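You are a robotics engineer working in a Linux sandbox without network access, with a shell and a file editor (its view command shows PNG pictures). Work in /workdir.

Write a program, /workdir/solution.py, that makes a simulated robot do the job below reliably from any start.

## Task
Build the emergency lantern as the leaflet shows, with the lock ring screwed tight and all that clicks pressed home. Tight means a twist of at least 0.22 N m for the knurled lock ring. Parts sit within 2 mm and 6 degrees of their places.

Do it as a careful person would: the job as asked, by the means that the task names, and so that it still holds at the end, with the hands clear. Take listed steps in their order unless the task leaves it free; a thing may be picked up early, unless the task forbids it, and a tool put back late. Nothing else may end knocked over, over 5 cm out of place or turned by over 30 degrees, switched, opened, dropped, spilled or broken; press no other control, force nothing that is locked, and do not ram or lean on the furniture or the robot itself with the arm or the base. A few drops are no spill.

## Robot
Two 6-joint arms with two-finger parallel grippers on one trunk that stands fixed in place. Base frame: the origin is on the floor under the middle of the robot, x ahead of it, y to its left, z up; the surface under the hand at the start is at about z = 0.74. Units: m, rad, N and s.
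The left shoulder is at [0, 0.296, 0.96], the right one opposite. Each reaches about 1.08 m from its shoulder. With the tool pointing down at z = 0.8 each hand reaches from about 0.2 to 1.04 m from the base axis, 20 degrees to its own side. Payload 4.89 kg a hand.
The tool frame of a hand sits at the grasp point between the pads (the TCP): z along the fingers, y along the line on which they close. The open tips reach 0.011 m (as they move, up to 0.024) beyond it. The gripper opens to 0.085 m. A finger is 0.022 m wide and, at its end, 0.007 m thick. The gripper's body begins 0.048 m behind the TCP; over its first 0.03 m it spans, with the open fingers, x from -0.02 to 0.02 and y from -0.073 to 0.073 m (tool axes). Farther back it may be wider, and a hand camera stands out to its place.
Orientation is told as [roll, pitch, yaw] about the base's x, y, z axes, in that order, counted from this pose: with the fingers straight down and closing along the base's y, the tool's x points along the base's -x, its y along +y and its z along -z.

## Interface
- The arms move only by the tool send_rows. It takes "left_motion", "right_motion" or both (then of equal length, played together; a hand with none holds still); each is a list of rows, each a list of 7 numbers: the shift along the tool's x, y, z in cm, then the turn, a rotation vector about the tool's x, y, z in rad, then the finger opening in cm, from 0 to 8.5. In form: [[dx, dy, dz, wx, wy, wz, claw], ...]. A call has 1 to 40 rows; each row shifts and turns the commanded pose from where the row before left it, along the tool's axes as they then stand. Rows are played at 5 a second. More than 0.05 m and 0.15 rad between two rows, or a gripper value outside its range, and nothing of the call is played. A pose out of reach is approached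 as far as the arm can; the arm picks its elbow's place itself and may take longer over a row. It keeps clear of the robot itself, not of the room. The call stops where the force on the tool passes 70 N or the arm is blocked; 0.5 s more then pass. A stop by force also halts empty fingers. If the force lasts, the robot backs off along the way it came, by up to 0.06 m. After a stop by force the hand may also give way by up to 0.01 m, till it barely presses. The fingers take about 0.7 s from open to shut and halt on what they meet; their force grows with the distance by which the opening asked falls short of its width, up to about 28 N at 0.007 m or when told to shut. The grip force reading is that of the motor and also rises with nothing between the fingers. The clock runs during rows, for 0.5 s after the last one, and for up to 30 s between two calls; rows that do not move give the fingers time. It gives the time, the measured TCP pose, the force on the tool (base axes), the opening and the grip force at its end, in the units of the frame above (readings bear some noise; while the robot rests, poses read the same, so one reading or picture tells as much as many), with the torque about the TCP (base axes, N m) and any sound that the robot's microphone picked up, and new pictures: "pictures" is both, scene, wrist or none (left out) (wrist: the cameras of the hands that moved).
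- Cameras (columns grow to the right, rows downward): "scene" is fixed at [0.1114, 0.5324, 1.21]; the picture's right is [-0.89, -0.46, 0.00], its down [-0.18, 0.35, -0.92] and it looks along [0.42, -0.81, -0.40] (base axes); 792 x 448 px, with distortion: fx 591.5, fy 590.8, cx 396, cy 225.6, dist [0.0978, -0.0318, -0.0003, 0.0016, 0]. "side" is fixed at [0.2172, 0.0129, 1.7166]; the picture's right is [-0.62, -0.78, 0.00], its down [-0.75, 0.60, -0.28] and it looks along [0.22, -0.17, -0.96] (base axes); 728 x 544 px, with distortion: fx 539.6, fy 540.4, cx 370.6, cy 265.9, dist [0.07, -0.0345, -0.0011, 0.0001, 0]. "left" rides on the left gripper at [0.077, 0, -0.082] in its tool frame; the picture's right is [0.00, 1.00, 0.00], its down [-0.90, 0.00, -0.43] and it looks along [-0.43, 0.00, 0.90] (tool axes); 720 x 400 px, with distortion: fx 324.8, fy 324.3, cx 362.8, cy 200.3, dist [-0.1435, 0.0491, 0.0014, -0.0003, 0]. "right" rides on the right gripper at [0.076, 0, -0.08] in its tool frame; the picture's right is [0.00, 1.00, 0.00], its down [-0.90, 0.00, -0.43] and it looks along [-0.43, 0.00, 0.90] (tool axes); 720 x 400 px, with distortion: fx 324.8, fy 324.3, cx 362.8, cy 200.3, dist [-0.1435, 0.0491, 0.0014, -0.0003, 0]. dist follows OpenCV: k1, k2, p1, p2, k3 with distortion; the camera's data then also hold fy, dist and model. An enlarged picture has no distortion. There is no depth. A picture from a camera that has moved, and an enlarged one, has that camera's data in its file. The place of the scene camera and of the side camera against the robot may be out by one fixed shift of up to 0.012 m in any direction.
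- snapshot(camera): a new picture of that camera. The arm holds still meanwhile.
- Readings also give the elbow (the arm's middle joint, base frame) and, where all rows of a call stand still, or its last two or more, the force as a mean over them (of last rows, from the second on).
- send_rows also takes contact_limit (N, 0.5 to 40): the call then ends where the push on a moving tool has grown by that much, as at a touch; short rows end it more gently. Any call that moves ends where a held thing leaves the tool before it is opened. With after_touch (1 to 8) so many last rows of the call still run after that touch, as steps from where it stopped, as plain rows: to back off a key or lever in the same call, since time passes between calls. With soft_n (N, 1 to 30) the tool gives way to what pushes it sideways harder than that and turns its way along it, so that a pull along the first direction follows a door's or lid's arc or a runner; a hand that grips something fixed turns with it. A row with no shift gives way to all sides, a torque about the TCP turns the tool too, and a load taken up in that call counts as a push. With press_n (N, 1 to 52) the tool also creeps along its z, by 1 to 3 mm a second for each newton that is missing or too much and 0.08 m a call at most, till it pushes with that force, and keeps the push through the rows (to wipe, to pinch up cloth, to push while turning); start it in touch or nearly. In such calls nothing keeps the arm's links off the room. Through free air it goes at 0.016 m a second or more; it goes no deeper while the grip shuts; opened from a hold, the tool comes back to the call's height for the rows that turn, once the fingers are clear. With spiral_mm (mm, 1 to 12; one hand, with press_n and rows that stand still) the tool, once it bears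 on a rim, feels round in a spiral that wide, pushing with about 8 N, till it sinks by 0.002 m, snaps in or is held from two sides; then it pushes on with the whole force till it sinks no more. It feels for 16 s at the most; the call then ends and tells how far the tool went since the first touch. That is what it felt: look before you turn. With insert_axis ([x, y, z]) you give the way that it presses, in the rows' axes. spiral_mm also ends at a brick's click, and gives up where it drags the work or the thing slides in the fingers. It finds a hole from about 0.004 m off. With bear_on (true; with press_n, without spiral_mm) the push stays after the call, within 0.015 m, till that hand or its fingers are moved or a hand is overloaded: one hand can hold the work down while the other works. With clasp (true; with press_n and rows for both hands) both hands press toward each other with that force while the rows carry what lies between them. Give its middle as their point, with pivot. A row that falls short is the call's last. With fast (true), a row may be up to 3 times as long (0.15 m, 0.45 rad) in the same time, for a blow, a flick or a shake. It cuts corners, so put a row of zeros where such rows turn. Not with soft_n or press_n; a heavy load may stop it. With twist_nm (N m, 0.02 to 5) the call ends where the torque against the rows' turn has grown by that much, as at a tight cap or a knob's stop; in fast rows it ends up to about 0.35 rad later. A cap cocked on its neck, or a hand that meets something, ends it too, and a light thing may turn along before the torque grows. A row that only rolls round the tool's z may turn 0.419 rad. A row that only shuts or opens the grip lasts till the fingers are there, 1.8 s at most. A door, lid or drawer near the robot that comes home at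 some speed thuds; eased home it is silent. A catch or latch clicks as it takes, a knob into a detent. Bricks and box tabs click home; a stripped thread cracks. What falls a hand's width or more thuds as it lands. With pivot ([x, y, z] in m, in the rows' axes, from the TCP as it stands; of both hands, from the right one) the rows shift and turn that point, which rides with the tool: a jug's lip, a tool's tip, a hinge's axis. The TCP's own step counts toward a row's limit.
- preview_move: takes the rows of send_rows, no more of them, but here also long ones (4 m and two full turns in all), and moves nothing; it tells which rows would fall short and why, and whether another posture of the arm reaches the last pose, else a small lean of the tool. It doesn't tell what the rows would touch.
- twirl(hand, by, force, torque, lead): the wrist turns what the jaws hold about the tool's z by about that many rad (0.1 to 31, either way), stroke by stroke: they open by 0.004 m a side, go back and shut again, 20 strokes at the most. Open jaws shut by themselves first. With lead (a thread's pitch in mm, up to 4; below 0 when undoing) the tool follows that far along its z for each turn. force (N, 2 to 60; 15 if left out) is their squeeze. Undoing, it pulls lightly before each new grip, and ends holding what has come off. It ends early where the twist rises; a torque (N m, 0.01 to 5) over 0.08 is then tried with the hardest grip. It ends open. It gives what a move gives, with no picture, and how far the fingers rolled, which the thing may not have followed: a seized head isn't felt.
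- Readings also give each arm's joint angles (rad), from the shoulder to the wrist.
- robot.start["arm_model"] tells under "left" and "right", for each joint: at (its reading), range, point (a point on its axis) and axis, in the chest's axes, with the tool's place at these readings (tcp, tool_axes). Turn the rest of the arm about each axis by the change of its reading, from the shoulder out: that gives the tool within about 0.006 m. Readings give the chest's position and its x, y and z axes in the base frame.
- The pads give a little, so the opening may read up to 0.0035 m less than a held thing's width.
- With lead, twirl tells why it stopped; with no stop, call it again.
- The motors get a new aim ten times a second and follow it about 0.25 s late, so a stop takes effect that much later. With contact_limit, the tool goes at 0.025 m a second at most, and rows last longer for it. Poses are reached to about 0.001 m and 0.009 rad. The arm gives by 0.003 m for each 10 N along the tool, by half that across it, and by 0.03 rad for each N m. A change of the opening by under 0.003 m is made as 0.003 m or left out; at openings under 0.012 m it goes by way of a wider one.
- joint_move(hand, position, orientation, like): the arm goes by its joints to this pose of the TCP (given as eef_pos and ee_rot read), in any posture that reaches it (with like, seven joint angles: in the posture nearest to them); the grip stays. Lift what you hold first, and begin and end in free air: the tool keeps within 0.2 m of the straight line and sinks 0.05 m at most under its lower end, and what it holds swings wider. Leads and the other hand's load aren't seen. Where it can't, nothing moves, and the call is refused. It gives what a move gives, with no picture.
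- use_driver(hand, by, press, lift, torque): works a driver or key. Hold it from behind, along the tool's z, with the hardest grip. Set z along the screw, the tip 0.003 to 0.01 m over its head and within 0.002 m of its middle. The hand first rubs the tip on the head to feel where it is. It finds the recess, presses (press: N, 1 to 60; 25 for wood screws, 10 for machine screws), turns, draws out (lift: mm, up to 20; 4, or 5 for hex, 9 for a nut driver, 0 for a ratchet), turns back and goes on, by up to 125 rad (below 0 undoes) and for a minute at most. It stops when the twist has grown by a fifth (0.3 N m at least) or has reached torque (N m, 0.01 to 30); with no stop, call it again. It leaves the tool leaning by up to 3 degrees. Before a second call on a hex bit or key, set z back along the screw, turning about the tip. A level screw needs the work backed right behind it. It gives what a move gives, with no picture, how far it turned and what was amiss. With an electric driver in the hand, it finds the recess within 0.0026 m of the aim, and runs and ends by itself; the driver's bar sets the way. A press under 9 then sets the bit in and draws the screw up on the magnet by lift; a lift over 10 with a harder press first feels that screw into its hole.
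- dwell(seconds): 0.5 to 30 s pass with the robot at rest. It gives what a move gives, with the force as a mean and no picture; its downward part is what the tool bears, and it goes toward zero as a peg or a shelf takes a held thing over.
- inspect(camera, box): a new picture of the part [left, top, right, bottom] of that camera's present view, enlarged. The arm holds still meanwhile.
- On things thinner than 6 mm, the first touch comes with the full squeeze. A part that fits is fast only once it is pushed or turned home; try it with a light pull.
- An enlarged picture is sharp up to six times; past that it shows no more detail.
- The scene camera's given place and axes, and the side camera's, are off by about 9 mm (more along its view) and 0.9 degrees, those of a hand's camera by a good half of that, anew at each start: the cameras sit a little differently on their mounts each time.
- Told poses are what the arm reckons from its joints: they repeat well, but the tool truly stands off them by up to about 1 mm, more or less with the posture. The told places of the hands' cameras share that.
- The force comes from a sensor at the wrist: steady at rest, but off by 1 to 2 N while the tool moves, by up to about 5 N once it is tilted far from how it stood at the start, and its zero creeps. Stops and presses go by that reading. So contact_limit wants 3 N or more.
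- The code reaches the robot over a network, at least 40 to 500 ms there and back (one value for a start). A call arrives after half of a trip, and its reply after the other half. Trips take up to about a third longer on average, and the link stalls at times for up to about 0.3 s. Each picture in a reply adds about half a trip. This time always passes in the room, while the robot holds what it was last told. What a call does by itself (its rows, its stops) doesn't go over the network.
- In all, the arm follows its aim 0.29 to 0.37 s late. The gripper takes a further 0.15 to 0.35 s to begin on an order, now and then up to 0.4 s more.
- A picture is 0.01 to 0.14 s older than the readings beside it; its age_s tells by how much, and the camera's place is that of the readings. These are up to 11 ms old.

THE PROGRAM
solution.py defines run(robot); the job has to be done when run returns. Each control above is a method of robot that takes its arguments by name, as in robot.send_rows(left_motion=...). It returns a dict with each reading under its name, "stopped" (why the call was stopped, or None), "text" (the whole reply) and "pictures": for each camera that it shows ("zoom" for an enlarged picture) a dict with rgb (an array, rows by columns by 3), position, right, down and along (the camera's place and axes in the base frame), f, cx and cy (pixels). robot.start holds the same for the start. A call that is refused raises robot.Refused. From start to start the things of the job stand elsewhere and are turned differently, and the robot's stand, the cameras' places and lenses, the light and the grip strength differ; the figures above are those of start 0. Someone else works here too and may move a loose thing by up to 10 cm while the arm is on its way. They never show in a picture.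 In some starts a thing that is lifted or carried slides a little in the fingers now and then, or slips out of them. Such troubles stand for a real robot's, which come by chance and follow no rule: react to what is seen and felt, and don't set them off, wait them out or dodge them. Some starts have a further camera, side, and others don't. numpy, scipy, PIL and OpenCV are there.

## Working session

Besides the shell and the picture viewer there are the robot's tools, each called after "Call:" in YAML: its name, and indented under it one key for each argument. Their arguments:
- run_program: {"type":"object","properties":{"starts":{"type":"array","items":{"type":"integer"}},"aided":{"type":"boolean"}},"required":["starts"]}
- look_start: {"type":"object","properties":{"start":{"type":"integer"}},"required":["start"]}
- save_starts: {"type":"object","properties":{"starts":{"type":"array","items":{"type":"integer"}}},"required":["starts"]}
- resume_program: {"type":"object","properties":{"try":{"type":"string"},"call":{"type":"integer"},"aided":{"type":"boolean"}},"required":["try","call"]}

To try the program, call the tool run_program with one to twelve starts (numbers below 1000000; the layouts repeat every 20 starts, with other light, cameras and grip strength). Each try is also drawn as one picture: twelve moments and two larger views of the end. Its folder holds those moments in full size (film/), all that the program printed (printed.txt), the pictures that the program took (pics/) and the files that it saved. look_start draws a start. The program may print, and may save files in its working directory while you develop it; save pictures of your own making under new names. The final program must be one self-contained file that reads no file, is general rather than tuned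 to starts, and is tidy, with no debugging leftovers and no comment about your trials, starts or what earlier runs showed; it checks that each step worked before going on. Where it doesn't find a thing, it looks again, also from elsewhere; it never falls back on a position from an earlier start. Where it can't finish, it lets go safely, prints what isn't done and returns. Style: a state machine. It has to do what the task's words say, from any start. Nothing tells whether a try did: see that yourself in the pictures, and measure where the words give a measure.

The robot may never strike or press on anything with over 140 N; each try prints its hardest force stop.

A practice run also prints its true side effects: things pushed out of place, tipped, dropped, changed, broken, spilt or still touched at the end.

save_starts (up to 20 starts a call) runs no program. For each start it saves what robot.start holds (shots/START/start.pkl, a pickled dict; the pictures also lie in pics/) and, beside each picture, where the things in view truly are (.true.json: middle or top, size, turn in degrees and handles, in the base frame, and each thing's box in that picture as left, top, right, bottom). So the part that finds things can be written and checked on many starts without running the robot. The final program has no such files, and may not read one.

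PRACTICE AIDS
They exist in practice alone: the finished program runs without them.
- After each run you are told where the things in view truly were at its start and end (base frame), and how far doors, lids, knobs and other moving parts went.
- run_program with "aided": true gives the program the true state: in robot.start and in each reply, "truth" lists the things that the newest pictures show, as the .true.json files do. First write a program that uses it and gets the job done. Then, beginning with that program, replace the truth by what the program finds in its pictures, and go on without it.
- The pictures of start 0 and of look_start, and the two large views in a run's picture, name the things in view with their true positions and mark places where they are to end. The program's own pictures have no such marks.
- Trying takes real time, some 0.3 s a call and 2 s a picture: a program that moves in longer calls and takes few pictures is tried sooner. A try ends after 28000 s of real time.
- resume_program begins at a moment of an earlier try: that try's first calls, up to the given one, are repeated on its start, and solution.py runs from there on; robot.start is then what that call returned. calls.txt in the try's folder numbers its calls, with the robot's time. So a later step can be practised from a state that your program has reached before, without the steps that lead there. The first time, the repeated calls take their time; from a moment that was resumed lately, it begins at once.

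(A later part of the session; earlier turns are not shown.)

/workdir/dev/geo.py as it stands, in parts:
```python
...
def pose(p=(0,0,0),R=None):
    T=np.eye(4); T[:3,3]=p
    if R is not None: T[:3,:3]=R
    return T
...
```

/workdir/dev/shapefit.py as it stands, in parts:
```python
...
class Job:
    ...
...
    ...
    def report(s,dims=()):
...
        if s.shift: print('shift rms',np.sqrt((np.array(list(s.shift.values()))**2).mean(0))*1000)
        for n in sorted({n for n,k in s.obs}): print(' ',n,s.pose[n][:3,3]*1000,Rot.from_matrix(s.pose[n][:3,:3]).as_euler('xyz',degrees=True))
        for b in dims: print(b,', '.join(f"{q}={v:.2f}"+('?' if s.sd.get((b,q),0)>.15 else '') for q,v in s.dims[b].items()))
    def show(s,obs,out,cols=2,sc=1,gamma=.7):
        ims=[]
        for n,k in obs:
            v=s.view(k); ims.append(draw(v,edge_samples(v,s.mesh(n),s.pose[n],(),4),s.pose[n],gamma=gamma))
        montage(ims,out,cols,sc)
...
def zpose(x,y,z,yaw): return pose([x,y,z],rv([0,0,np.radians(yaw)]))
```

```bash
cd /workdir; cat dev/shapefit.py; cat dev/base.py; cat dev/e2.py; cat /tmp/f3.py; cat dev/tagm.py dev/mont.py
```

```text
"""Joint fit of camera mounts, part poses and part dimensions over logged pictures."""
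import sys,pickle,json,os; sys.path.insert(0,'/workdir/dev')
from models import *
np.set_printoptions(suppress=True,linewidth=200,precision=2)
A=0.4467; CT=np.array([[0,-np.cos(A),-np.sin(A)],[1,0,0],[0,-np.sin(A),np.cos(A)]])
MOUNT=pose([0.0768,0,-0.081],CT)
def twist(x): return pose(x[:3],rv(x[3:]))
def draw(view,S,T,img=None,col=(0,0,255),gamma=0.7):
    img=(255*(view.rgb[:,:,::-1]/255.)**gamma).astype(np.uint8).copy() if img is None else img
    for (u,v),o in zip(view.project(apply(T,S['P'])),S['outline']): cv2.circle(img,(int(u*16),int(v*16)),10,col if o else (255,255,0),-1,cv2.LINE_AA,4)
    return img
def montage(ims,out,cols=2,sc=1):
    ims=[cv2.resize(i[::-1,::-1],None,fx=sc,fy=sc,interpolation=cv2.INTER_AREA) for i in ims]
    H=max(i.shape[0] for i in ims);W=max(i.shape[1] for i in ims); M=np.zeros((-(-len(ims)//cols)*H,cols*W,3),np.uint8)
    for k,i in enumerate(ims): M[k//cols*H:k//cols*H+i.shape[0],k%cols*W:k%cols*W+i.shape[1]]=i
    cv2.imwrite(out,M)
class Job:
    def __init__(s,L,source='cam'):
        s.L=L; s.mount={h:np.zeros(6) for h in('left','right')}; s.shift={}; s.pose={}; s.obs=[]; s.dims={n:dict(v[1]) for n,v in SHAPES.items()}; s.source=source; s.views={}; s.df=0
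    def key(s,k):
        e=s.L[k]; return (e['h'],*np.round(e['pose'][0],4))
    def view(s,k,mount=None,shift=None):
        e=s.L[k]; c=e['pic']
        C=pose(c['position'],np.stack([c['right'],c['down'],c['along']],1)); u,_,vt=np.linalg.svd(C[:3,:3]); C[:3,:3]=u@vt
        if s.source=='eef': C=pose(*e['pose'])@MOUNT
        sh=s.shift.get(s.key(k),np.zeros(3)) if shift is None else shift
        T=pose(sh)@C@twist(s.mount[e['h']] if mount is None else mount)
        if k not in s.views: s.views[k]=View(c['rgb'],T,c['f'],c['cx'],c['cy'])
        s.views[k].T=T; s.views[k].f=c['f']*(1+s.df); return s.views[k]
    def mesh(s,n,d=None): return Mesh(SHAPES[n.split('#')[0]][0](d or s.dims[n.split('#')[0]]))
    def step(s,reach,free=(),cam=True,shifts=False,flat=(),fixz=(),focal=False,outline=False,dimsig=3.):
        names=sorted({n for n,k in s.obs}); idx={}; sig=[]; cur=[]
        def add(key,sg,c=None): idx[key]=len(sig); sig.extend(sg); cur.extend(np.zeros(len(sg)) if c is None else c)
        for n in names: add(('p',n),[.02]*2+[1e-6 if n in fixz else .02]+[1e-5 if n in flat else .3]*2+[.05])
        for h in s.mount: add(('m',h),[.02]*3+[.02]*3 if cam else [1e-8]*6,s.mount[h] if cam else None)
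        add(('f',),[.01 if focal else 1e-8],[s.df*focal])
        if shifts:
            for key in {s.key(k) for n,k in s.obs}: add(('s',key),[.0004]*3,s.shift.get(key))
        fr=[(b,q) for b in sorted({n.split('#')[0] for n in names}) for q in s.dims[b] if b in free or (b,q) in free]
        for b,q in fr: add(('d',b,q),[dimsig])
        N=len(sig); H=np.diag(1/np.array(sig)**2); g=-np.array(cur)/np.array(sig)**2; st=[]
        meshes={n:s.mesh(n) for n in names}; dV={}
        for b,q in fr:
            d=dict(s.dims[b]); d[q]+=0.01; dV[b,q]=(np.vstack([l.reshape(-1,3) for l,t in SHAPES[b][0](d)])*MM-s.mesh(b).V)/0.01
        for n,k in s.obs:
            v=s.view(k); T=s.pose[n]; m=meshes[n]
            S=edge_samples(v,m,T,[(meshes[o],s.pose[o]) for o in names if o!=n],4)
            if len(S['P'])<10: continue
            Pw=apply(T,S['P']); Pc=apply(inv(v.T),Pw); px=reach*MM*v.f/Pc[:,2].mean(); px=max(px,2.)
            d,q=match(v,v.pix(Pc),S['n'],px); w=q*np.maximum(0,1-(d/px)**2)**2/(0.5*px)**2*(S['outline']|(not outline))+1e-12
            a=np.column_stack([S['n'],-(S['n']*Pc[:,:2]).sum(1)/Pc[:,2]])*v.f/Pc[:,2:]; aw=a@v.T[:3,:3].T
            J=np.zeros((len(d),N)); i=idx['p',n]; J[:,i:i+3]=aw; J[:,i+3:i+6]=np.cross(Pw-T[:3,3],aw)
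            i=idx['m',s.L[k]['h']]; J[:,i:i+3]=-a; J[:,i+3:i+6]=-np.cross(Pc,a)
            J[:,idx['f',]]=(S['n']*Pc[:,:2]).sum(1)/Pc[:,2]*v.f
            if shifts: i=idx['s',s.key(k)]; J[:,i:i+3]=-aw
            for b,qq in fr:
                if b==n.split('#')[0]: J[:,idx['d',b,qq]]=((dV[b,qq][S['E'][:,0]]*(1-S['t'])+dV[b,qq][S['E'][:,1]]*S['t'])@T[:3,:3].T*aw).sum(1)
            H+=J.T@(J*w[:,None]); g+=J.T@(w*d); st.append((n,k,round(float(np.sqrt((w*d*d).sum()/w.sum())),2),round(float(((abs(d)<1.2)&(q>.1)).mean()),2)))
        x=np.linalg.solve(H,g); sd=np.sqrt(np.diag(np.linalg.inv(H))); s.sd={}
        for key,i in idx.items():
            if key[0]=='p': T=s.pose[key[1]]; s.pose[key[1]]=pose(T[:3,3]+x[i:i+3],rv(x[i+3:i+6])@T[:3,:3])
            if key[0]=='f': s.df+=x[i]
            if key[0]=='m': s.mount[key[1]]=s.mount[key[1]]+x[i:i+6]
            if key[0]=='s': s.shift[key[1]]=s.shift.get(key[1],0)+x[i:i+3]
            if key[0]=='d': s.dims[key[1]][key[2]]+=x[i]; s.sd[key[1:]]=sd[i]
        s.st=st
    def report(s,dims=()):
        print('fit',s.st); print('df',s.df,'mount',{h:m*1000 for h,m in s.mount.items()})
        if s.shift: print('shift rms',np.sqrt((np.array(list(s.shift.values()))**2).mean(0))*1000)
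        for n in sorted({n for n,k in s.obs}): print(' ',n,s.pose[n][:3,3]*1000,Rot.from_matrix(s.pose[n][:3,:3]).as_euler('xyz',degrees=True))
        for b in dims: print(b,', '.join(f"{q}={v:.2f}"+('?' if s.sd.get((b,q),0)>.15 else '') for q,v in s.dims[b].items()))
    def show(s,obs,out,cols=2,sc=1,gamma=.7):
        ims=[]
        for n,k in obs:
            v=s.view(k); ims.append(draw(v,edge_samples(v,s.mesh(n),s.pose[n],(),4),s.pose[n],gamma=gamma))
        montage(ims,out,cols,sc)
    def tri(s,n,*pts):
        """pts: (k,u,v) in the 180-degree turned picture -> point in the frame of part n, mm"""
        A=np.zeros((3,3));b=np.zeros(3)
        for k,u,vv in pts:
            v=s.view(k); d=v.T[:3,:3]@unit(np.r_[(np.array([v.w-1-u,v.h-1-vv])-v.c)/v.f,1]); M=np.eye(3)-np.outer(d,d); A+=M; b+=M@v.T[:3,3]
        return apply(inv(s.pose[n]),np.linalg.solve(A,b))*1000
def zpose(x,y,z,yaw): return pose([x,y,z],rv([0,0,np.radians(yaw)]))
import numpy as np, cv2, pickle, time, os, sys
from scipy.spatial.transform import Rotation as Rot
R0=np.diag([-1.,1.,-1.])
def rv(w): return Rot.from_rotvec(w).as_matrix()
def rlog(R): return Rot.from_matrix(R).as_rotvec()
def rot_of(rpy): return Rot.from_euler('xyz',rpy).as_matrix()@R0
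def Rz(a): return rv([0,0,a])
def split(R):
    z=-R[:,2]; ax=np.cross([0,0,1.],z); n=np.linalg.norm(ax)
    t=ax/n*np.arctan2(n,z[2]) if n>1e-9 else np.zeros(3)
    M=rv(-t)@R@R0
    return t,np.arctan2(M[1,0],M[0,0])
class X:
    def __init__(s,robot):
        s.r=robot; s.last=robot.start; s.log=[]
        s.claw={h:8.5 if s.last[h+'_width']>0.083 else 0 for h in('left','right')}
    def pose(s,h): return np.array(s.last[h+'_eef_pos']),rot_of(s.last[h+'_ee_rot'])
    def rows(s,h,p,R,claw=None,step=0.045,ang=0.14):
        p0,Ra=s.pose(h)
        claw=s.claw[h] if claw is None else claw
        ta,ya=split(Ra); tb,yb=split(R)
        mid=-0.6 if h=='left' else 0.0
        ya=(ya-mid+np.pi)%(2*np.pi)-np.pi+mid; yb=(yb-mid+np.pi)%(2*np.pi)-np.pi+mid
        n=max(1,int(np.ceil(max(np.linalg.norm(p-p0)/step,np.hypot(np.linalg.norm(tb-ta),yb-ya)/ang*1.05))))
        rows=[];Rc=Ra
        for i in range(1,n+1):
            Rn=rv(ta+(tb-ta)*i/n)@Rz(ya+(yb-ya)*i/n)@R0
            rows.append([*(Rc.T@(p-p0)/n*100),*rlog(Rc.T@Rn),claw]); Rc=Rn
        return [[float(v) for v in r] for r in rows]
    def go(s,h,p,rpy=(0,0,0),claw=None,R=None,step=0.045,quiet=False,**k):
        R=rot_of(rpy) if R is None else R
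        rows=s.rows(h,np.array(p,float),R,claw,step)
        if claw is not None: s.claw[h]=claw
        while rows:
            s.last=s.r.send_rows(**{h+'_motion':rows[:40]},**k); rows=rows[40:]
        L=s.last
        if not quiet or L['stopped']: print('go',h,np.round(p,4),'->',L[h+'_eef_pos'],L[h+'_ee_rot'],'F',L[h+'_wrist_force'],'w',L[h+'_width'],'t',L['clock'],L['stopped'])
        return L
    def keep(s,h,pic,tag):
        s.log.append(dict(h=h,pic=pic,tag=tag,pose=s.pose(h),q=s.last[h+'_joint angles'],w=s.last[h+'_width']))
    def cam(s,h):
        p,R=s.pose(h); c=dict(s.r.start['pictures'][h]); p0,Ra=np.array(s.r.start[h+'_eef_pos']),rot_of(s.r.start[h+'_ee_rot'])
        D=R@Ra.T
        c['position']=p+D@(c['position']-p0)
        for k in('right','down','along'): c[k]=D@c[k]
        return c
    def zoom(s,h,P,size,tag):
        c=s.cam(h); P=np.array(P,float)
        u,v=project(c,P)[0]; w=max(120,size*c['f']/((P-c['position'])@c['along'])); hh=w*400/720
        box=[max(0,int(u-w/2)),max(0,int(v-hh/2)),min(720,int(u+w/2)),min(400,int(v+hh/2))]
        r=s.r.inspect(camera=h,box=box); s.keep(h,r['pictures']['zoom'],tag); return r
    def view(s,h,P,yaw,off=0.5,dist=0.2,tilt=0,**k):
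        R=Rz(yaw)@rv([0,-tilt,0])@R0
        d=R@np.array([-np.sin(off),0,np.cos(off)])
        return s.go(h,np.array(P)-d*dist-R@np.array([0.077,0,-0.082]),R=R,quiet=True,**k)
    def save(s,n='log.pkl'): pickle.dump(s.log,open(n,'wb'))
def project(c,P):
    P=np.atleast_2d(P)-c['position']
    z=P@c['along']; x=P@c['right']/z; y=P@c['down']/z
    if 'dist' in c:
        k1,k2,p1,p2,k3=c['dist']; r2=x*x+y*y; g=1+k1*r2+k2*r2*r2+k3*r2**3
        x,y=x*g+2*p1*x*y+p2*(r2+2*x*x),y*g+p1*(r2+2*y*y)+2*p2*x*y
    return np.stack([c['cx']+c['f']*x,c['cy']+c.get('fy',c['f'])*y],1)
def run(robot):
    x=X(robot)
    T={t['name']:t for t in robot.start['truth']}
    P=lambda n:np.array([t['centre'] for k,t in T.items() if n in k][0])
    def still(h,n=3,claw=None,**k):
        if claw is not None: x.claw[h]=claw
        x.last=robot.send_rows(**{h+'_motion':[[0,0,0,0,0,0,x.claw[h]]]*n},**k); return x.last
    def fingers(h):
        for claw in(8.5,5.0,2.0,0):
            still(h,6,claw); print(h,claw,x.last[h+'_width'],x.last[h+'_grip_force'])
            for box in([[130,230,330,400],[420,230,620,400],[180,200,540,400]] if claw==8.5 else [[200,200,540,400]]):
                x.keep(h,robot.inspect(camera=h,box=box)['pictures']['zoom'],'finger')
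        still(h,6,8.5)
    # gripper profile in the scene camera
    c=robot.start['pictures']['scene']; a=c['along'].copy(); a[2]=0; a/=np.linalg.norm(a)
    p=c['position']+0.45*a; p[2]=c['position'][2]-0.1; yaw=np.arctan2(a[1],a[0]); print(p,yaw)
    for y,claw in((yaw,8.5),(yaw,4.0),(yaw,0),(yaw+np.pi/2,8.5)):
        x.go('left',p,(0,0,y),claw); still('left',6)
        u,v=project(c,p+[0,0,0.06])[0]
        x.keep('left',robot.inspect(camera='scene',box=[max(0,int(u-150)),max(0,int(v-140)),min(792,int(u+150)),min(448,int(v+140))])['pictures']['zoom'],'gripper')
    x.go('left',[0.42,-0.2,0.95]); fingers('left')
    for yaw,d,off,tilt in((0,.35,.4,0),(0,.17,.4,0),(-1.57,.35,.4,0),(-3.1,.3,.3,0),(1.57,.3,.4,0),(0,.22,.5,.65),(-1.57,.25,.5,.6)):
        x.view('left',P('chassis'),yaw,off,d,tilt); still('left'); x.zoom('left',P('chassis'),0.17,'chassis'); x.zoom('left',P('chassis')+[0,-.035,.01],0.07,'socket')
    x.go('left',[0.4,-0.15,0.95])
    for yaw,off,tilt in((0,.6,0),(-1.2,.6,.3),(-2.5,.5,.3)):
        x.view('left',P('battery'),yaw,off,.22,tilt); still('left'); x.zoom('left',P('battery'),0.11,'battery'); x.zoom('left',P('rocker'),0.08,'rocker')
    x.go('left',[0.36,0.2,0.95]); x.go('left',[0.36,0.2,0.80],claw=0); 
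    for d in([1,0,0],[0,1,0],[0,0,1],[-1,0,0],[0,-1,0],[0,0,-1]):
        for k in(0.03,0.1,0.5):
            b=np.array(x.last['left_eef_pos']); x.last=robot.send_rows(left_motion=[[*(float(v*k) for v in d),0,0,0,0]]); e=np.array(x.last['left_eef_pos']); still('left',3)
            print('step',d,k,((e-b)*1000).round(1),((np.array(x.last['left_eef_pos'])-b)*1000).round(1),x.last['left_ee_rot'])
    x.go('left',[0.36,0.2,0.775]); still('left')
    r=x.go('left',[0.36,0.2,0.755],contact_limit=4); print(r['text']); print(still('left')['text'])
    r=robot.send_rows(left_motion=[[0,0,0,0,0,0,0]]*10,press_n=20); print(r['text']); x.last=r
    x.go('left',[0.36,0.2,0.85]);x.go('left',[0.36,0.35,1.0],claw=8.5)
    x.go('right',[0.45,-0.3,0.97]); fingers('right')
    for yaw,d,off,tilt in((0,.36,.4,0),(0,.21,.35,0),(-1.57,.3,.4,0),(-2.6,.3,.5,0),(1.2,.3,.5,0),(0,.25,.5,.6),(-1.57,.25,.5,.6)):
        x.view('right',P('deck'),yaw,off,d,tilt); still('right'); x.zoom('right',P('deck'),0.17,'deck')
        if d>.25: x.zoom('right',P('handle'),0.22,'handle'); x.zoom('right',P('deck'),0.09,'collar')
    x.go('right',[0.45,-0.35,0.97])
    for yaw,off,tilt in((0,.6,0),(-1.57,.6,.1),(-2.6,.5,0),(-0.8,.55,.55),(1.2,.5,0)):
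        x.view('right',P('yellow'),yaw,off,.23,tilt); still('right')
        for n,sz in(('yellow',.08),('knob',.07),('dome',.13),('reflector',.08)):
            try: x.zoom('right',P(n),sz,n)
            except robot.Refused as e: print(e)
    x.save()
import sys; sys.path.insert(0,'/workdir/dev')
from shapefit import *
L=pickle.load(open('/workdir/runs/005_start3/log.pkl','rb')); tag=lambda t:[k for k,e in enumerate(L) if e['tag']==t]
J=Job(L,'eef'); J.dims.update({k:v for k,v in pickle.load(open('/tmp/j2.pkl','rb'))[2].items()})
# rough mount from the pads alone
for h,ks in(('left',(4,5,6)),('right',(30,31,32))):
    n='pads85#'+h; J.pose[n]=pose(*L[ks[0]]['pose']); J.mount[h]=np.array([0,0,-.01,0,0,0])
J.show([('pads85#left',4),('pads85#left',5),('pads85#right',30),('pads85#right',31)],'/tmp/a.png',gamma=.55)
import sys,cv2,numpy as np,pickle
# tagm.py log out cols tags(comma) [rot]
L=pickle.load(open(sys.argv[1],'rb')); out=sys.argv[2]; cols=int(sys.argv[3]); tags=sys.argv[4].split(',')
ims=[]
for k,e in enumerate(L):
    if e['tag'] in tags or str(k) in tags:
        i=e['pic']['rgb'][::-1,::-1,::-1].copy()
        if len(sys.argv)>5: i=(255*(i/255.)**float(sys.argv[5])).astype(np.uint8)
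        cv2.putText(i,f"{k} {e['tag']}",(3,14),0,0.45,(0,255,255),1); ims.append(i)
H=max(i.shape[0] for i in ims);W=max(i.shape[1] for i in ims)
rows=-(-len(ims)//cols); M=np.zeros((rows*H,cols*W,3),np.uint8)
for k,i in enumerate(ims): M[k//cols*H:k//cols*H+i.shape[0],k%cols*W:k%cols*W+i.shape[1]]=i
cv2.imwrite(out,M)
import sys,cv2,numpy as np
# mont.py out cols rot(0/1) scale files...
out,cols,rot,sc=sys.argv[1],int(sys.argv[2]),int(sys.argv[3]),float(sys.argv[4]); fs=sys.argv[5:]
ims=[]
for f in fs:
    i=cv2.imread(f)
    if rot: i=i[::-1,::-1].copy()
    if sc!=1: i=cv2.resize(i,None,fx=sc,fy=sc,interpolation=cv2.INTER_AREA if sc<1 else cv2.INTER_CUBIC)
    cv2.putText(i,f.split('/')[-1][:-4],(3,14),0,0.45,(0,255,255),1)
    ims.append(i)
H=max(i.shape[0] for i in ims);W=max(i.shape[1] for i in ims)
rows=-(-len(ims)//cols); M=np.zeros((rows*H,cols*W,3),np.uint8)
for k,i in enumerate(ims): M[k//cols*H:k//cols*H+i.shape[0],k%cols*W:k%cols*W+i.shape[1]]=i
cv2.imwrite(out,M)
```

View /workdir/start0/pics/000_side.png

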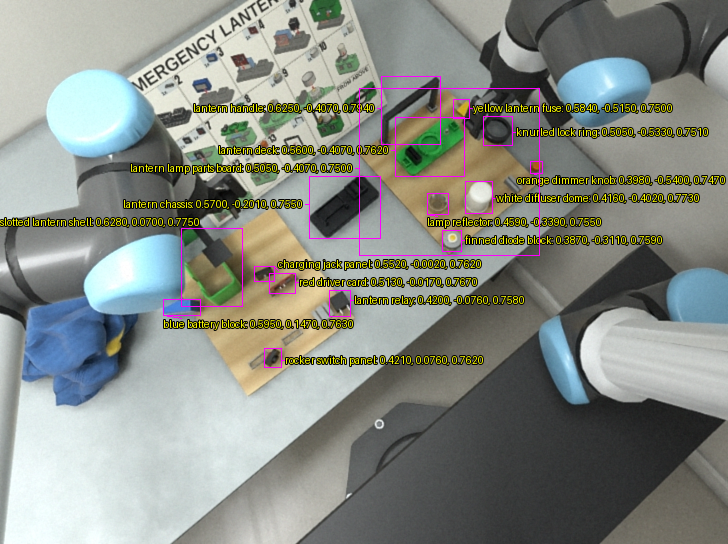

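View /workdir/start0/pics/000_scene.png

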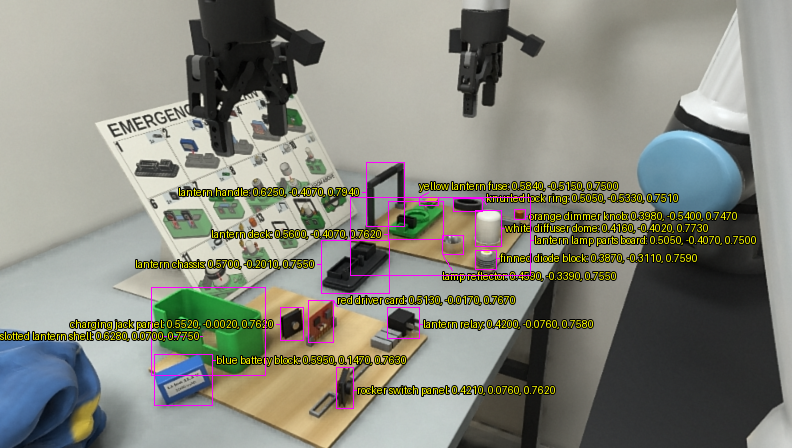

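```bash
cd /workdir; python dev/tagm.py runs/005_start3/log.pkl /tmp/a.png 2 4,5,6,7,8,9 0.7; ls /tmp/*.pkl /tmp/*.py; cat shots/0/pics/000_side.true.json | head -80
```

```text
/tmp/f1.py
/tmp/f2.py
/tmp/f3.py
/tmp/j1.pkl
/tmp/j2.pkl
{"time_s": 0.0, "things": [{"name": "lantern chassis", "centre": [0.57, -0.201, 0.755], "size": [0.138, 0.058, 0.031], "yaw": -88.0, "tilt": 0, "foot_top_z": [0.74, 0.771], "box": [309, 176, 380, 238]}, {"name": "blue battery block", "centre": [0.595, 0.147, 0.763], "size": [0.052, 0.02, 0.036], "yaw": -125.0, "tilt": 12, "foot_top_z": [0.74, 0.786], "box": [163, 299, 200, 315]}, {"name": "red driver card", "centre": [0.513, -0.017, 0.767], "size": [0.05, 0.006, 0.042], "yaw": -93.0, "tilt": 2, "foot_top_z": [0.746, 0.788], "box": [269, 273, 295, 293]}, {"name": "rocker switch panel", "centre": [0.421, 0.076, 0.762], "size": [0.031, 0.017, 0.032], "yaw": 109.0, "tilt": 0, "foot_top_z": [0.746, 0.778], "box": [264, 348, 281, 367]}, {"name": "charging jack panel", "centre": [0.552, -0.002, 0.762], "size": [0.031, 0.015, 0.032], "yaw": 76.0, "tilt": 0, "foot_top_z": [0.746, 0.778], "box": [254, 266, 274, 281]}, {"name": "finned diode block", "centre": [0.387, -0.311, 0.759], "size": [0.034, 0.034, 0.025], "yaw": 83.0, "tilt": 0, "foot_top_z": [0.746, 0.771], "box": [442, 230, 461, 251]}, {"name": "lamp reflector", "centre": [0.459, -0.339, 0.755], "size": [0.035, 0.035, 0.018], "yaw": 170.0, "tilt": 0, "foot_top_z": [0.746, 0.764], "box": [427, 193, 448, 214]}, {"name": "white diffuser dome", "centre": [0.416, -0.402, 0.773], "size": [0.046, 0.046, 0.054], "yaw": 16.0, "tilt": 0, "foot_top_z": [0.746, 0.799], "box": [465, 181, 492, 213]}, {"name": "lantern relay", "centre": [0.42, -0.076, 0.758], "size": [0.028, 0.024, 0.038], "yaw": 83.0, "tilt":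 90, "foot_top_z": [0.746, 0.77], "box": [329, 290, 350, 316]}, {"name": "slotted lantern shell", "centre": [0.628, 0.07, 0.775], "size": [0.138, 0.058, 0.058], "yaw": 178.0, "tilt": 0, "foot_top_z": [0.746, 0.804], "box": [181, 228, 242, 306]}, {"name": "lantern deck", "centre": [0.56, -0.407, 0.762], "size": [0.138, 0.058, 0.032], "yaw": -90.0, "tilt": 0, "foot_top_z": [0.746, 0.778], "box": [395, 117, 464, 176]}, {"name": "knurled lock ring", "centre": [0.505, -0.533, 0.751], "size": [0.057, 0.057, 0.013], "yaw": 135.0, "tilt": 9, "foot_top_z": [0.738, 0.763], "box": [483, 116, 512, 145]}, {"name": "orange dimmer knob", "centre": [0.398, -0.54, 0.747], "size": [0.018, 0.018, 0.015], "yaw": 25.0, "tilt": 0, "foot_top_z": [0.74, 0.755], "box": [530, 161, 542, 173]}, {"name": "yellow lantern fuse", "centre": [0.584, -0.515, 0.75], "size": [0.009, 0.029, 0.034], "yaw": -76.0, "tilt": 90, "foot_top_z": [0.746, 0.755], "box": [453, 99, 469, 118]}, {"name": "lantern handle", "centre": [0.625, -0.407, 0.794], "size": [0.13, 0.014, 0.097], "yaw": -90.0, "tilt": 0, "foot_top_z": [0.746, 0.843], "box": [381, 76, 440, 144]}, {"name": "lantern lamp parts board", "centre": [0.505, -0.407, 0.75], "size": [0.23, 0.27, 0.02], "yaw": -90.0, "tilt": 0, "foot_top_z": [0.74, 0.76], "box": [359, 88, 539, 255]}]}
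```

View /tmp/a.png

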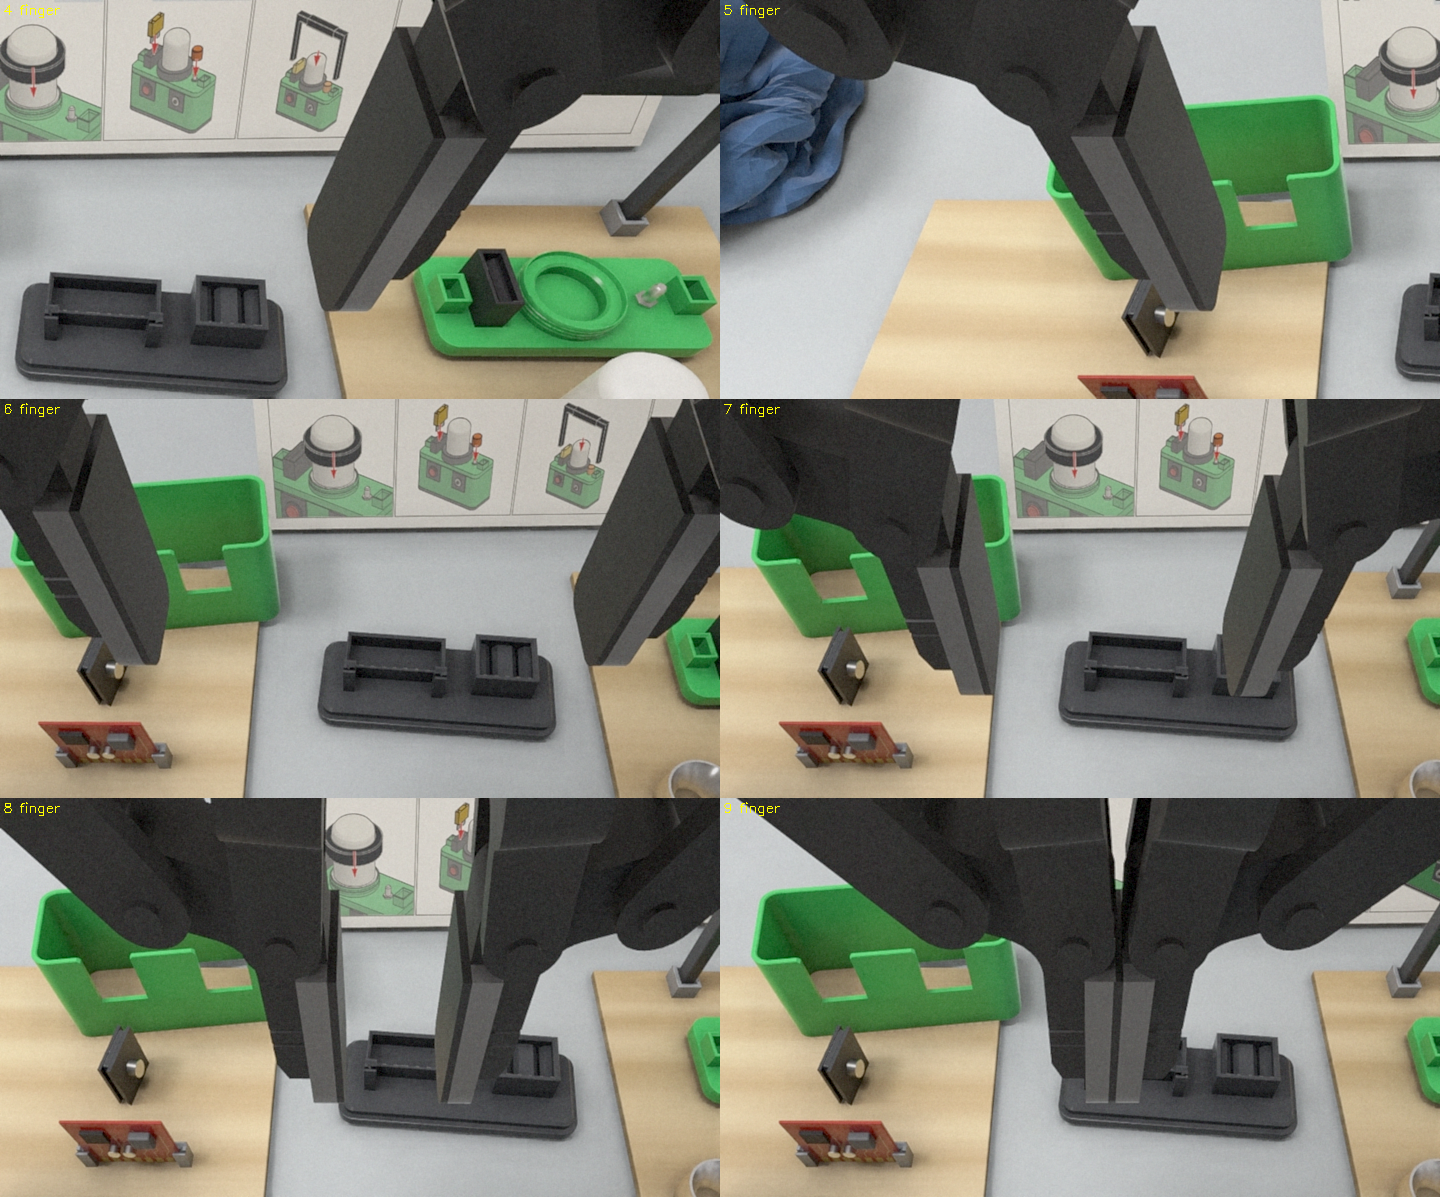

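```bash
cd /workdir; cat /tmp/f2.py; cat /tmp/f1.py
```

```text
import sys; sys.path.insert(0,'/workdir/dev')
from shapefit import *
L=pickle.load(open('/workdir/runs/004_start0/log.pkl','rb'))
J=Job(L); J.mount,J.pose,J.dims,J.shift=pickle.load(open('/tmp/j1.pkl','rb')); tag=lambda t:[k for k,e in enumerate(L) if e['tag']==t]
J.dims['chassis'].update(h=7,sh=11,bw=57.5,bd=25,bh=22,bf=11,bx=-25.5,by=11,rx=37,ry=7.5,rd=30.5,rh=29,rf=23,ph=30,px=-25.5,py=-8)
J.dims['shell'].update(x1=-30,x2=30,sz=28)
J.obs=[(n,k) for n in('chassis','shell','diode') for k in tag(n)]+[('deck',57),('deck',82),('deck',85)]
A=('chassis','shell','deck','diode')
for r in(3,3,2,2): J.step(r,flat=A,fixz=A)
for r in(2,2,2,1.5,1.5,1,1,1,.7,.7): J.step(r,flat=A,fixz=('chassis','shell','diode'),free=A,dimsig=.3,shifts=True)
J.report(A)
J.show([('chassis',5),('chassis',62),('shell',38),('diode',53),('deck',57),('deck',82)],'/tmp/a.png',gamma=.55)
pickle.dump((J.mount,J.pose,J.dims,J.shift),open('/tmp/j2.pkl','wb'))
import sys; sys.path.insert(0,'/workdir/dev')
from shapefit import *
L=pickle.load(open('/workdir/runs/004_start0/log.pkl','rb'))
J=Job(L); tag=lambda t:[k for k,e in enumerate(L) if e['tag']==t]
J.pose['chassis']=zpose(.570,-.201,.74,-88); J.pose['shell']=zpose(.628,.070,.746,178); J.pose['deck']=zpose(.56,-.407,.751,-90); J.pose['diode']=zpose(.387,-.311,.746,0)
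J.obs=[(n,k) for n in('chassis','shell','diode') for k in tag(n)]+[('deck',57),('deck',82),('deck',85)]
A=('chassis','shell','deck','diode')
for r in(8,8,6,6,4,4,3): J.step(r,flat=A,fixz=A,outline=True)
J.report()
J.show([('chassis',5),('chassis',62),('shell',38),('shell',14),('deck',57),('chassis',29)],'/tmp/a.png',gamma=.55)
pickle.dump((J.mount,J.pose,J.dims,J.shift),open('/tmp/j1.pkl','wb'))
```

```bash
cd /workdir; cat > /tmp/f4.py <<'E'
import sys; sys.path.insert(0,'/workdir/dev')
from shapefit import *
L=pickle.load(open('/workdir/runs/005_start3/log.pkl','rb')); tag=lambda t:[k for k,e in enumerate(L) if e['tag']==t]
J=Job(L,'eef'); J.dims.update({k:v for k,v in pickle.load(open('/tmp/j2.pkl','rb'))[2].items()})
J.pose['chassis']=zpose(.546,-.246,.74,-95); J.pose['deck']=zpose(.56,-.457,.751,-90); J.pose['battery']=zpose(.445,-.020,.746,-96)
A=('chassis','deck','battery')
J.obs=[(n,k) for n in A for k in tag(n)]
for r in(10,10,8,8,6,6,4,4,3,3): J.step(r,flat=A,fixz=A,outline=True)
J.report()
J.obs+=[('chassis',k) for k in tag('socket')]+[('deck',k) for k in tag('collar')]
for r in(2,2,2,1.5,1.5,1,1,1,.7,.7): J.step(r,flat=A,fixz=('chassis','battery'),free=A,dimsig=.3,shifts=True)
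J.report(A)
pickle.dump((J.mount,J.pose,J.dims,J.shift),open('/tmp/j4.pkl','wb'))
J.show([('chassis',10),('chassis',20),('chassis',21),('battery',26),('deck',tag('deck')[1]),('deck',tag('deck')[5])],'/tmp/a.png',gamma=.55)
E
time python /tmp/f4.py
```

```text
fit [('chassis', 10, 1.79, 0.48), ('chassis', 12, 2.25, 0.3), ('chassis', 14, 1.56, 0.19), ('chassis', 16, 2.0, 0.2), ('chassis', 18, 0.49, 0.66), ('chassis', 20, 2.38, 0.25), ('chassis', 22, 1.52, 0.4), ('deck', 36, 1.39, 0.58), ('deck', 39, 2.35, 0.35), ('deck', 40, 0.73, 0.47), ('deck', 43, 2.34, 0.42), ('deck', 46, 1.54, 0.52), ('deck', 49, 1.93, 0.32), ('deck', 50, 1.48, 0.41), ('battery', 24, 2.62, 0.13), ('battery', 26, 2.81, 0.01), ('battery', 28, 3.86, 0.01)]
df 1.1991505943843255e-13 mount {'left': array([ 5.11, -4.48, -8.04,  3.05, -9.16, -3.69]), 'right': array([ 1.18,  0.64, -0.53, -1.86, 14.41, -5.64])}
  battery [445.14 -19.7  746.  ] [  0.   -0.  -95.3]
  chassis [ 545.89 -246.29  740.  ] [  0.    -0.   -94.54]
  deck [ 560.3  -457.14  751.  ] [  0.    -0.   -89.79]
fit [('chassis', 10, 0.7, 0.78), ('chassis', 12, 0.83, 0.69), ('chassis', 14, 0.69, 0.66), ('chassis', 16, 0.76, 0.67), ('chassis', 18, 0.73, 0.82), ('chassis', 20, 0.66, 0.53), ('chassis', 22, 0.66, 0.68), ('deck', 36, 0.68, 0.78), ('deck', 39, 0.73, 0.76), ('deck', 40, 0.7, 0.74), ('deck', 43, 0.71, 0.73), ('deck', 46, 0.69, 0.76), ('deck', 49, 0.66, 0.53), ('deck', 50, 0.7, 0.64), ('battery', 24, 0.4, 0.98), ('battery', 26, 0.71, 0.73), ('battery', 28, 0.58, 0.78), ('chassis', 11, 0.92, 0.71), ('chassis', 13, 1.26, 0.62), ('chassis', 15, 0.83, 0.57), ('chassis', 17, 1.05, 0.58), ('chassis', 19, 0.96, 0.58), ('chassis', 21, 1.5, 0.33), ('chassis', 23, 0.93, 0.59), ('deck', 38, 0.88, 0.72), ('deck', 42, 1.07, 0.65), ('deck', 45, 1.02, 0.64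), ('deck', 48, 0.96, 0.67)]
df -1.940545399247878e-12 mount {'left': array([  5.28,  -4.55,  -7.75,   1.75, -10.32,   1.92]), 'right': array([ 1.47,  3.49, -1.47,  6.25, 13.21,  0.61])}
shift rms [0.29 0.22 0.52]
  battery [444.92 -19.78 746.  ] [ -0.     0.   -95.96]
  chassis [ 545.79 -246.27  740.  ] [  0.     0.   -94.84]
  deck [ 560.34 -456.88  751.65] [ -0.   0. -90.]
chassis r=9.60, h=7.37, sw=135.41, sd=51.97, sr=8.83, sh=12.35, bw=57.27, bd=25.65, biw=53.00, bid=20.89, bh=21.80, bf=13.07, bx=-26.09, by=11.05, rw=34.90, rd=30.74, riw=28.86, rid=24.69, rh=28.70, rf=25.10, rx=36.37, ry=7.07, pw=6.51, pd=8.29, ph=30.88, px=-26.03, ps=25.34, py=-8.05
deck r=9.04, h=7.68, cr=24.76, ch=16.80, lr=24.78, sz=13.25, ir=17.79, ic=0.01, fz=7.55, fw=13.36, fd=34.50, fiw=12.86, fid=33.10, fh=28.72, fx=-43.18, kr=3.01, kh=19.22, kx=42.32, nr=5.15, nh=1.84, hw=13.56, hd=17.29, hiw=8.58, hid=12.56, hh=17.30, hf=5.38?, hx=61.52
battery w=51.78, d=18.75, h=35.77
real	0m12.666s
user	0m23.674s
sys	0m0.619s
```

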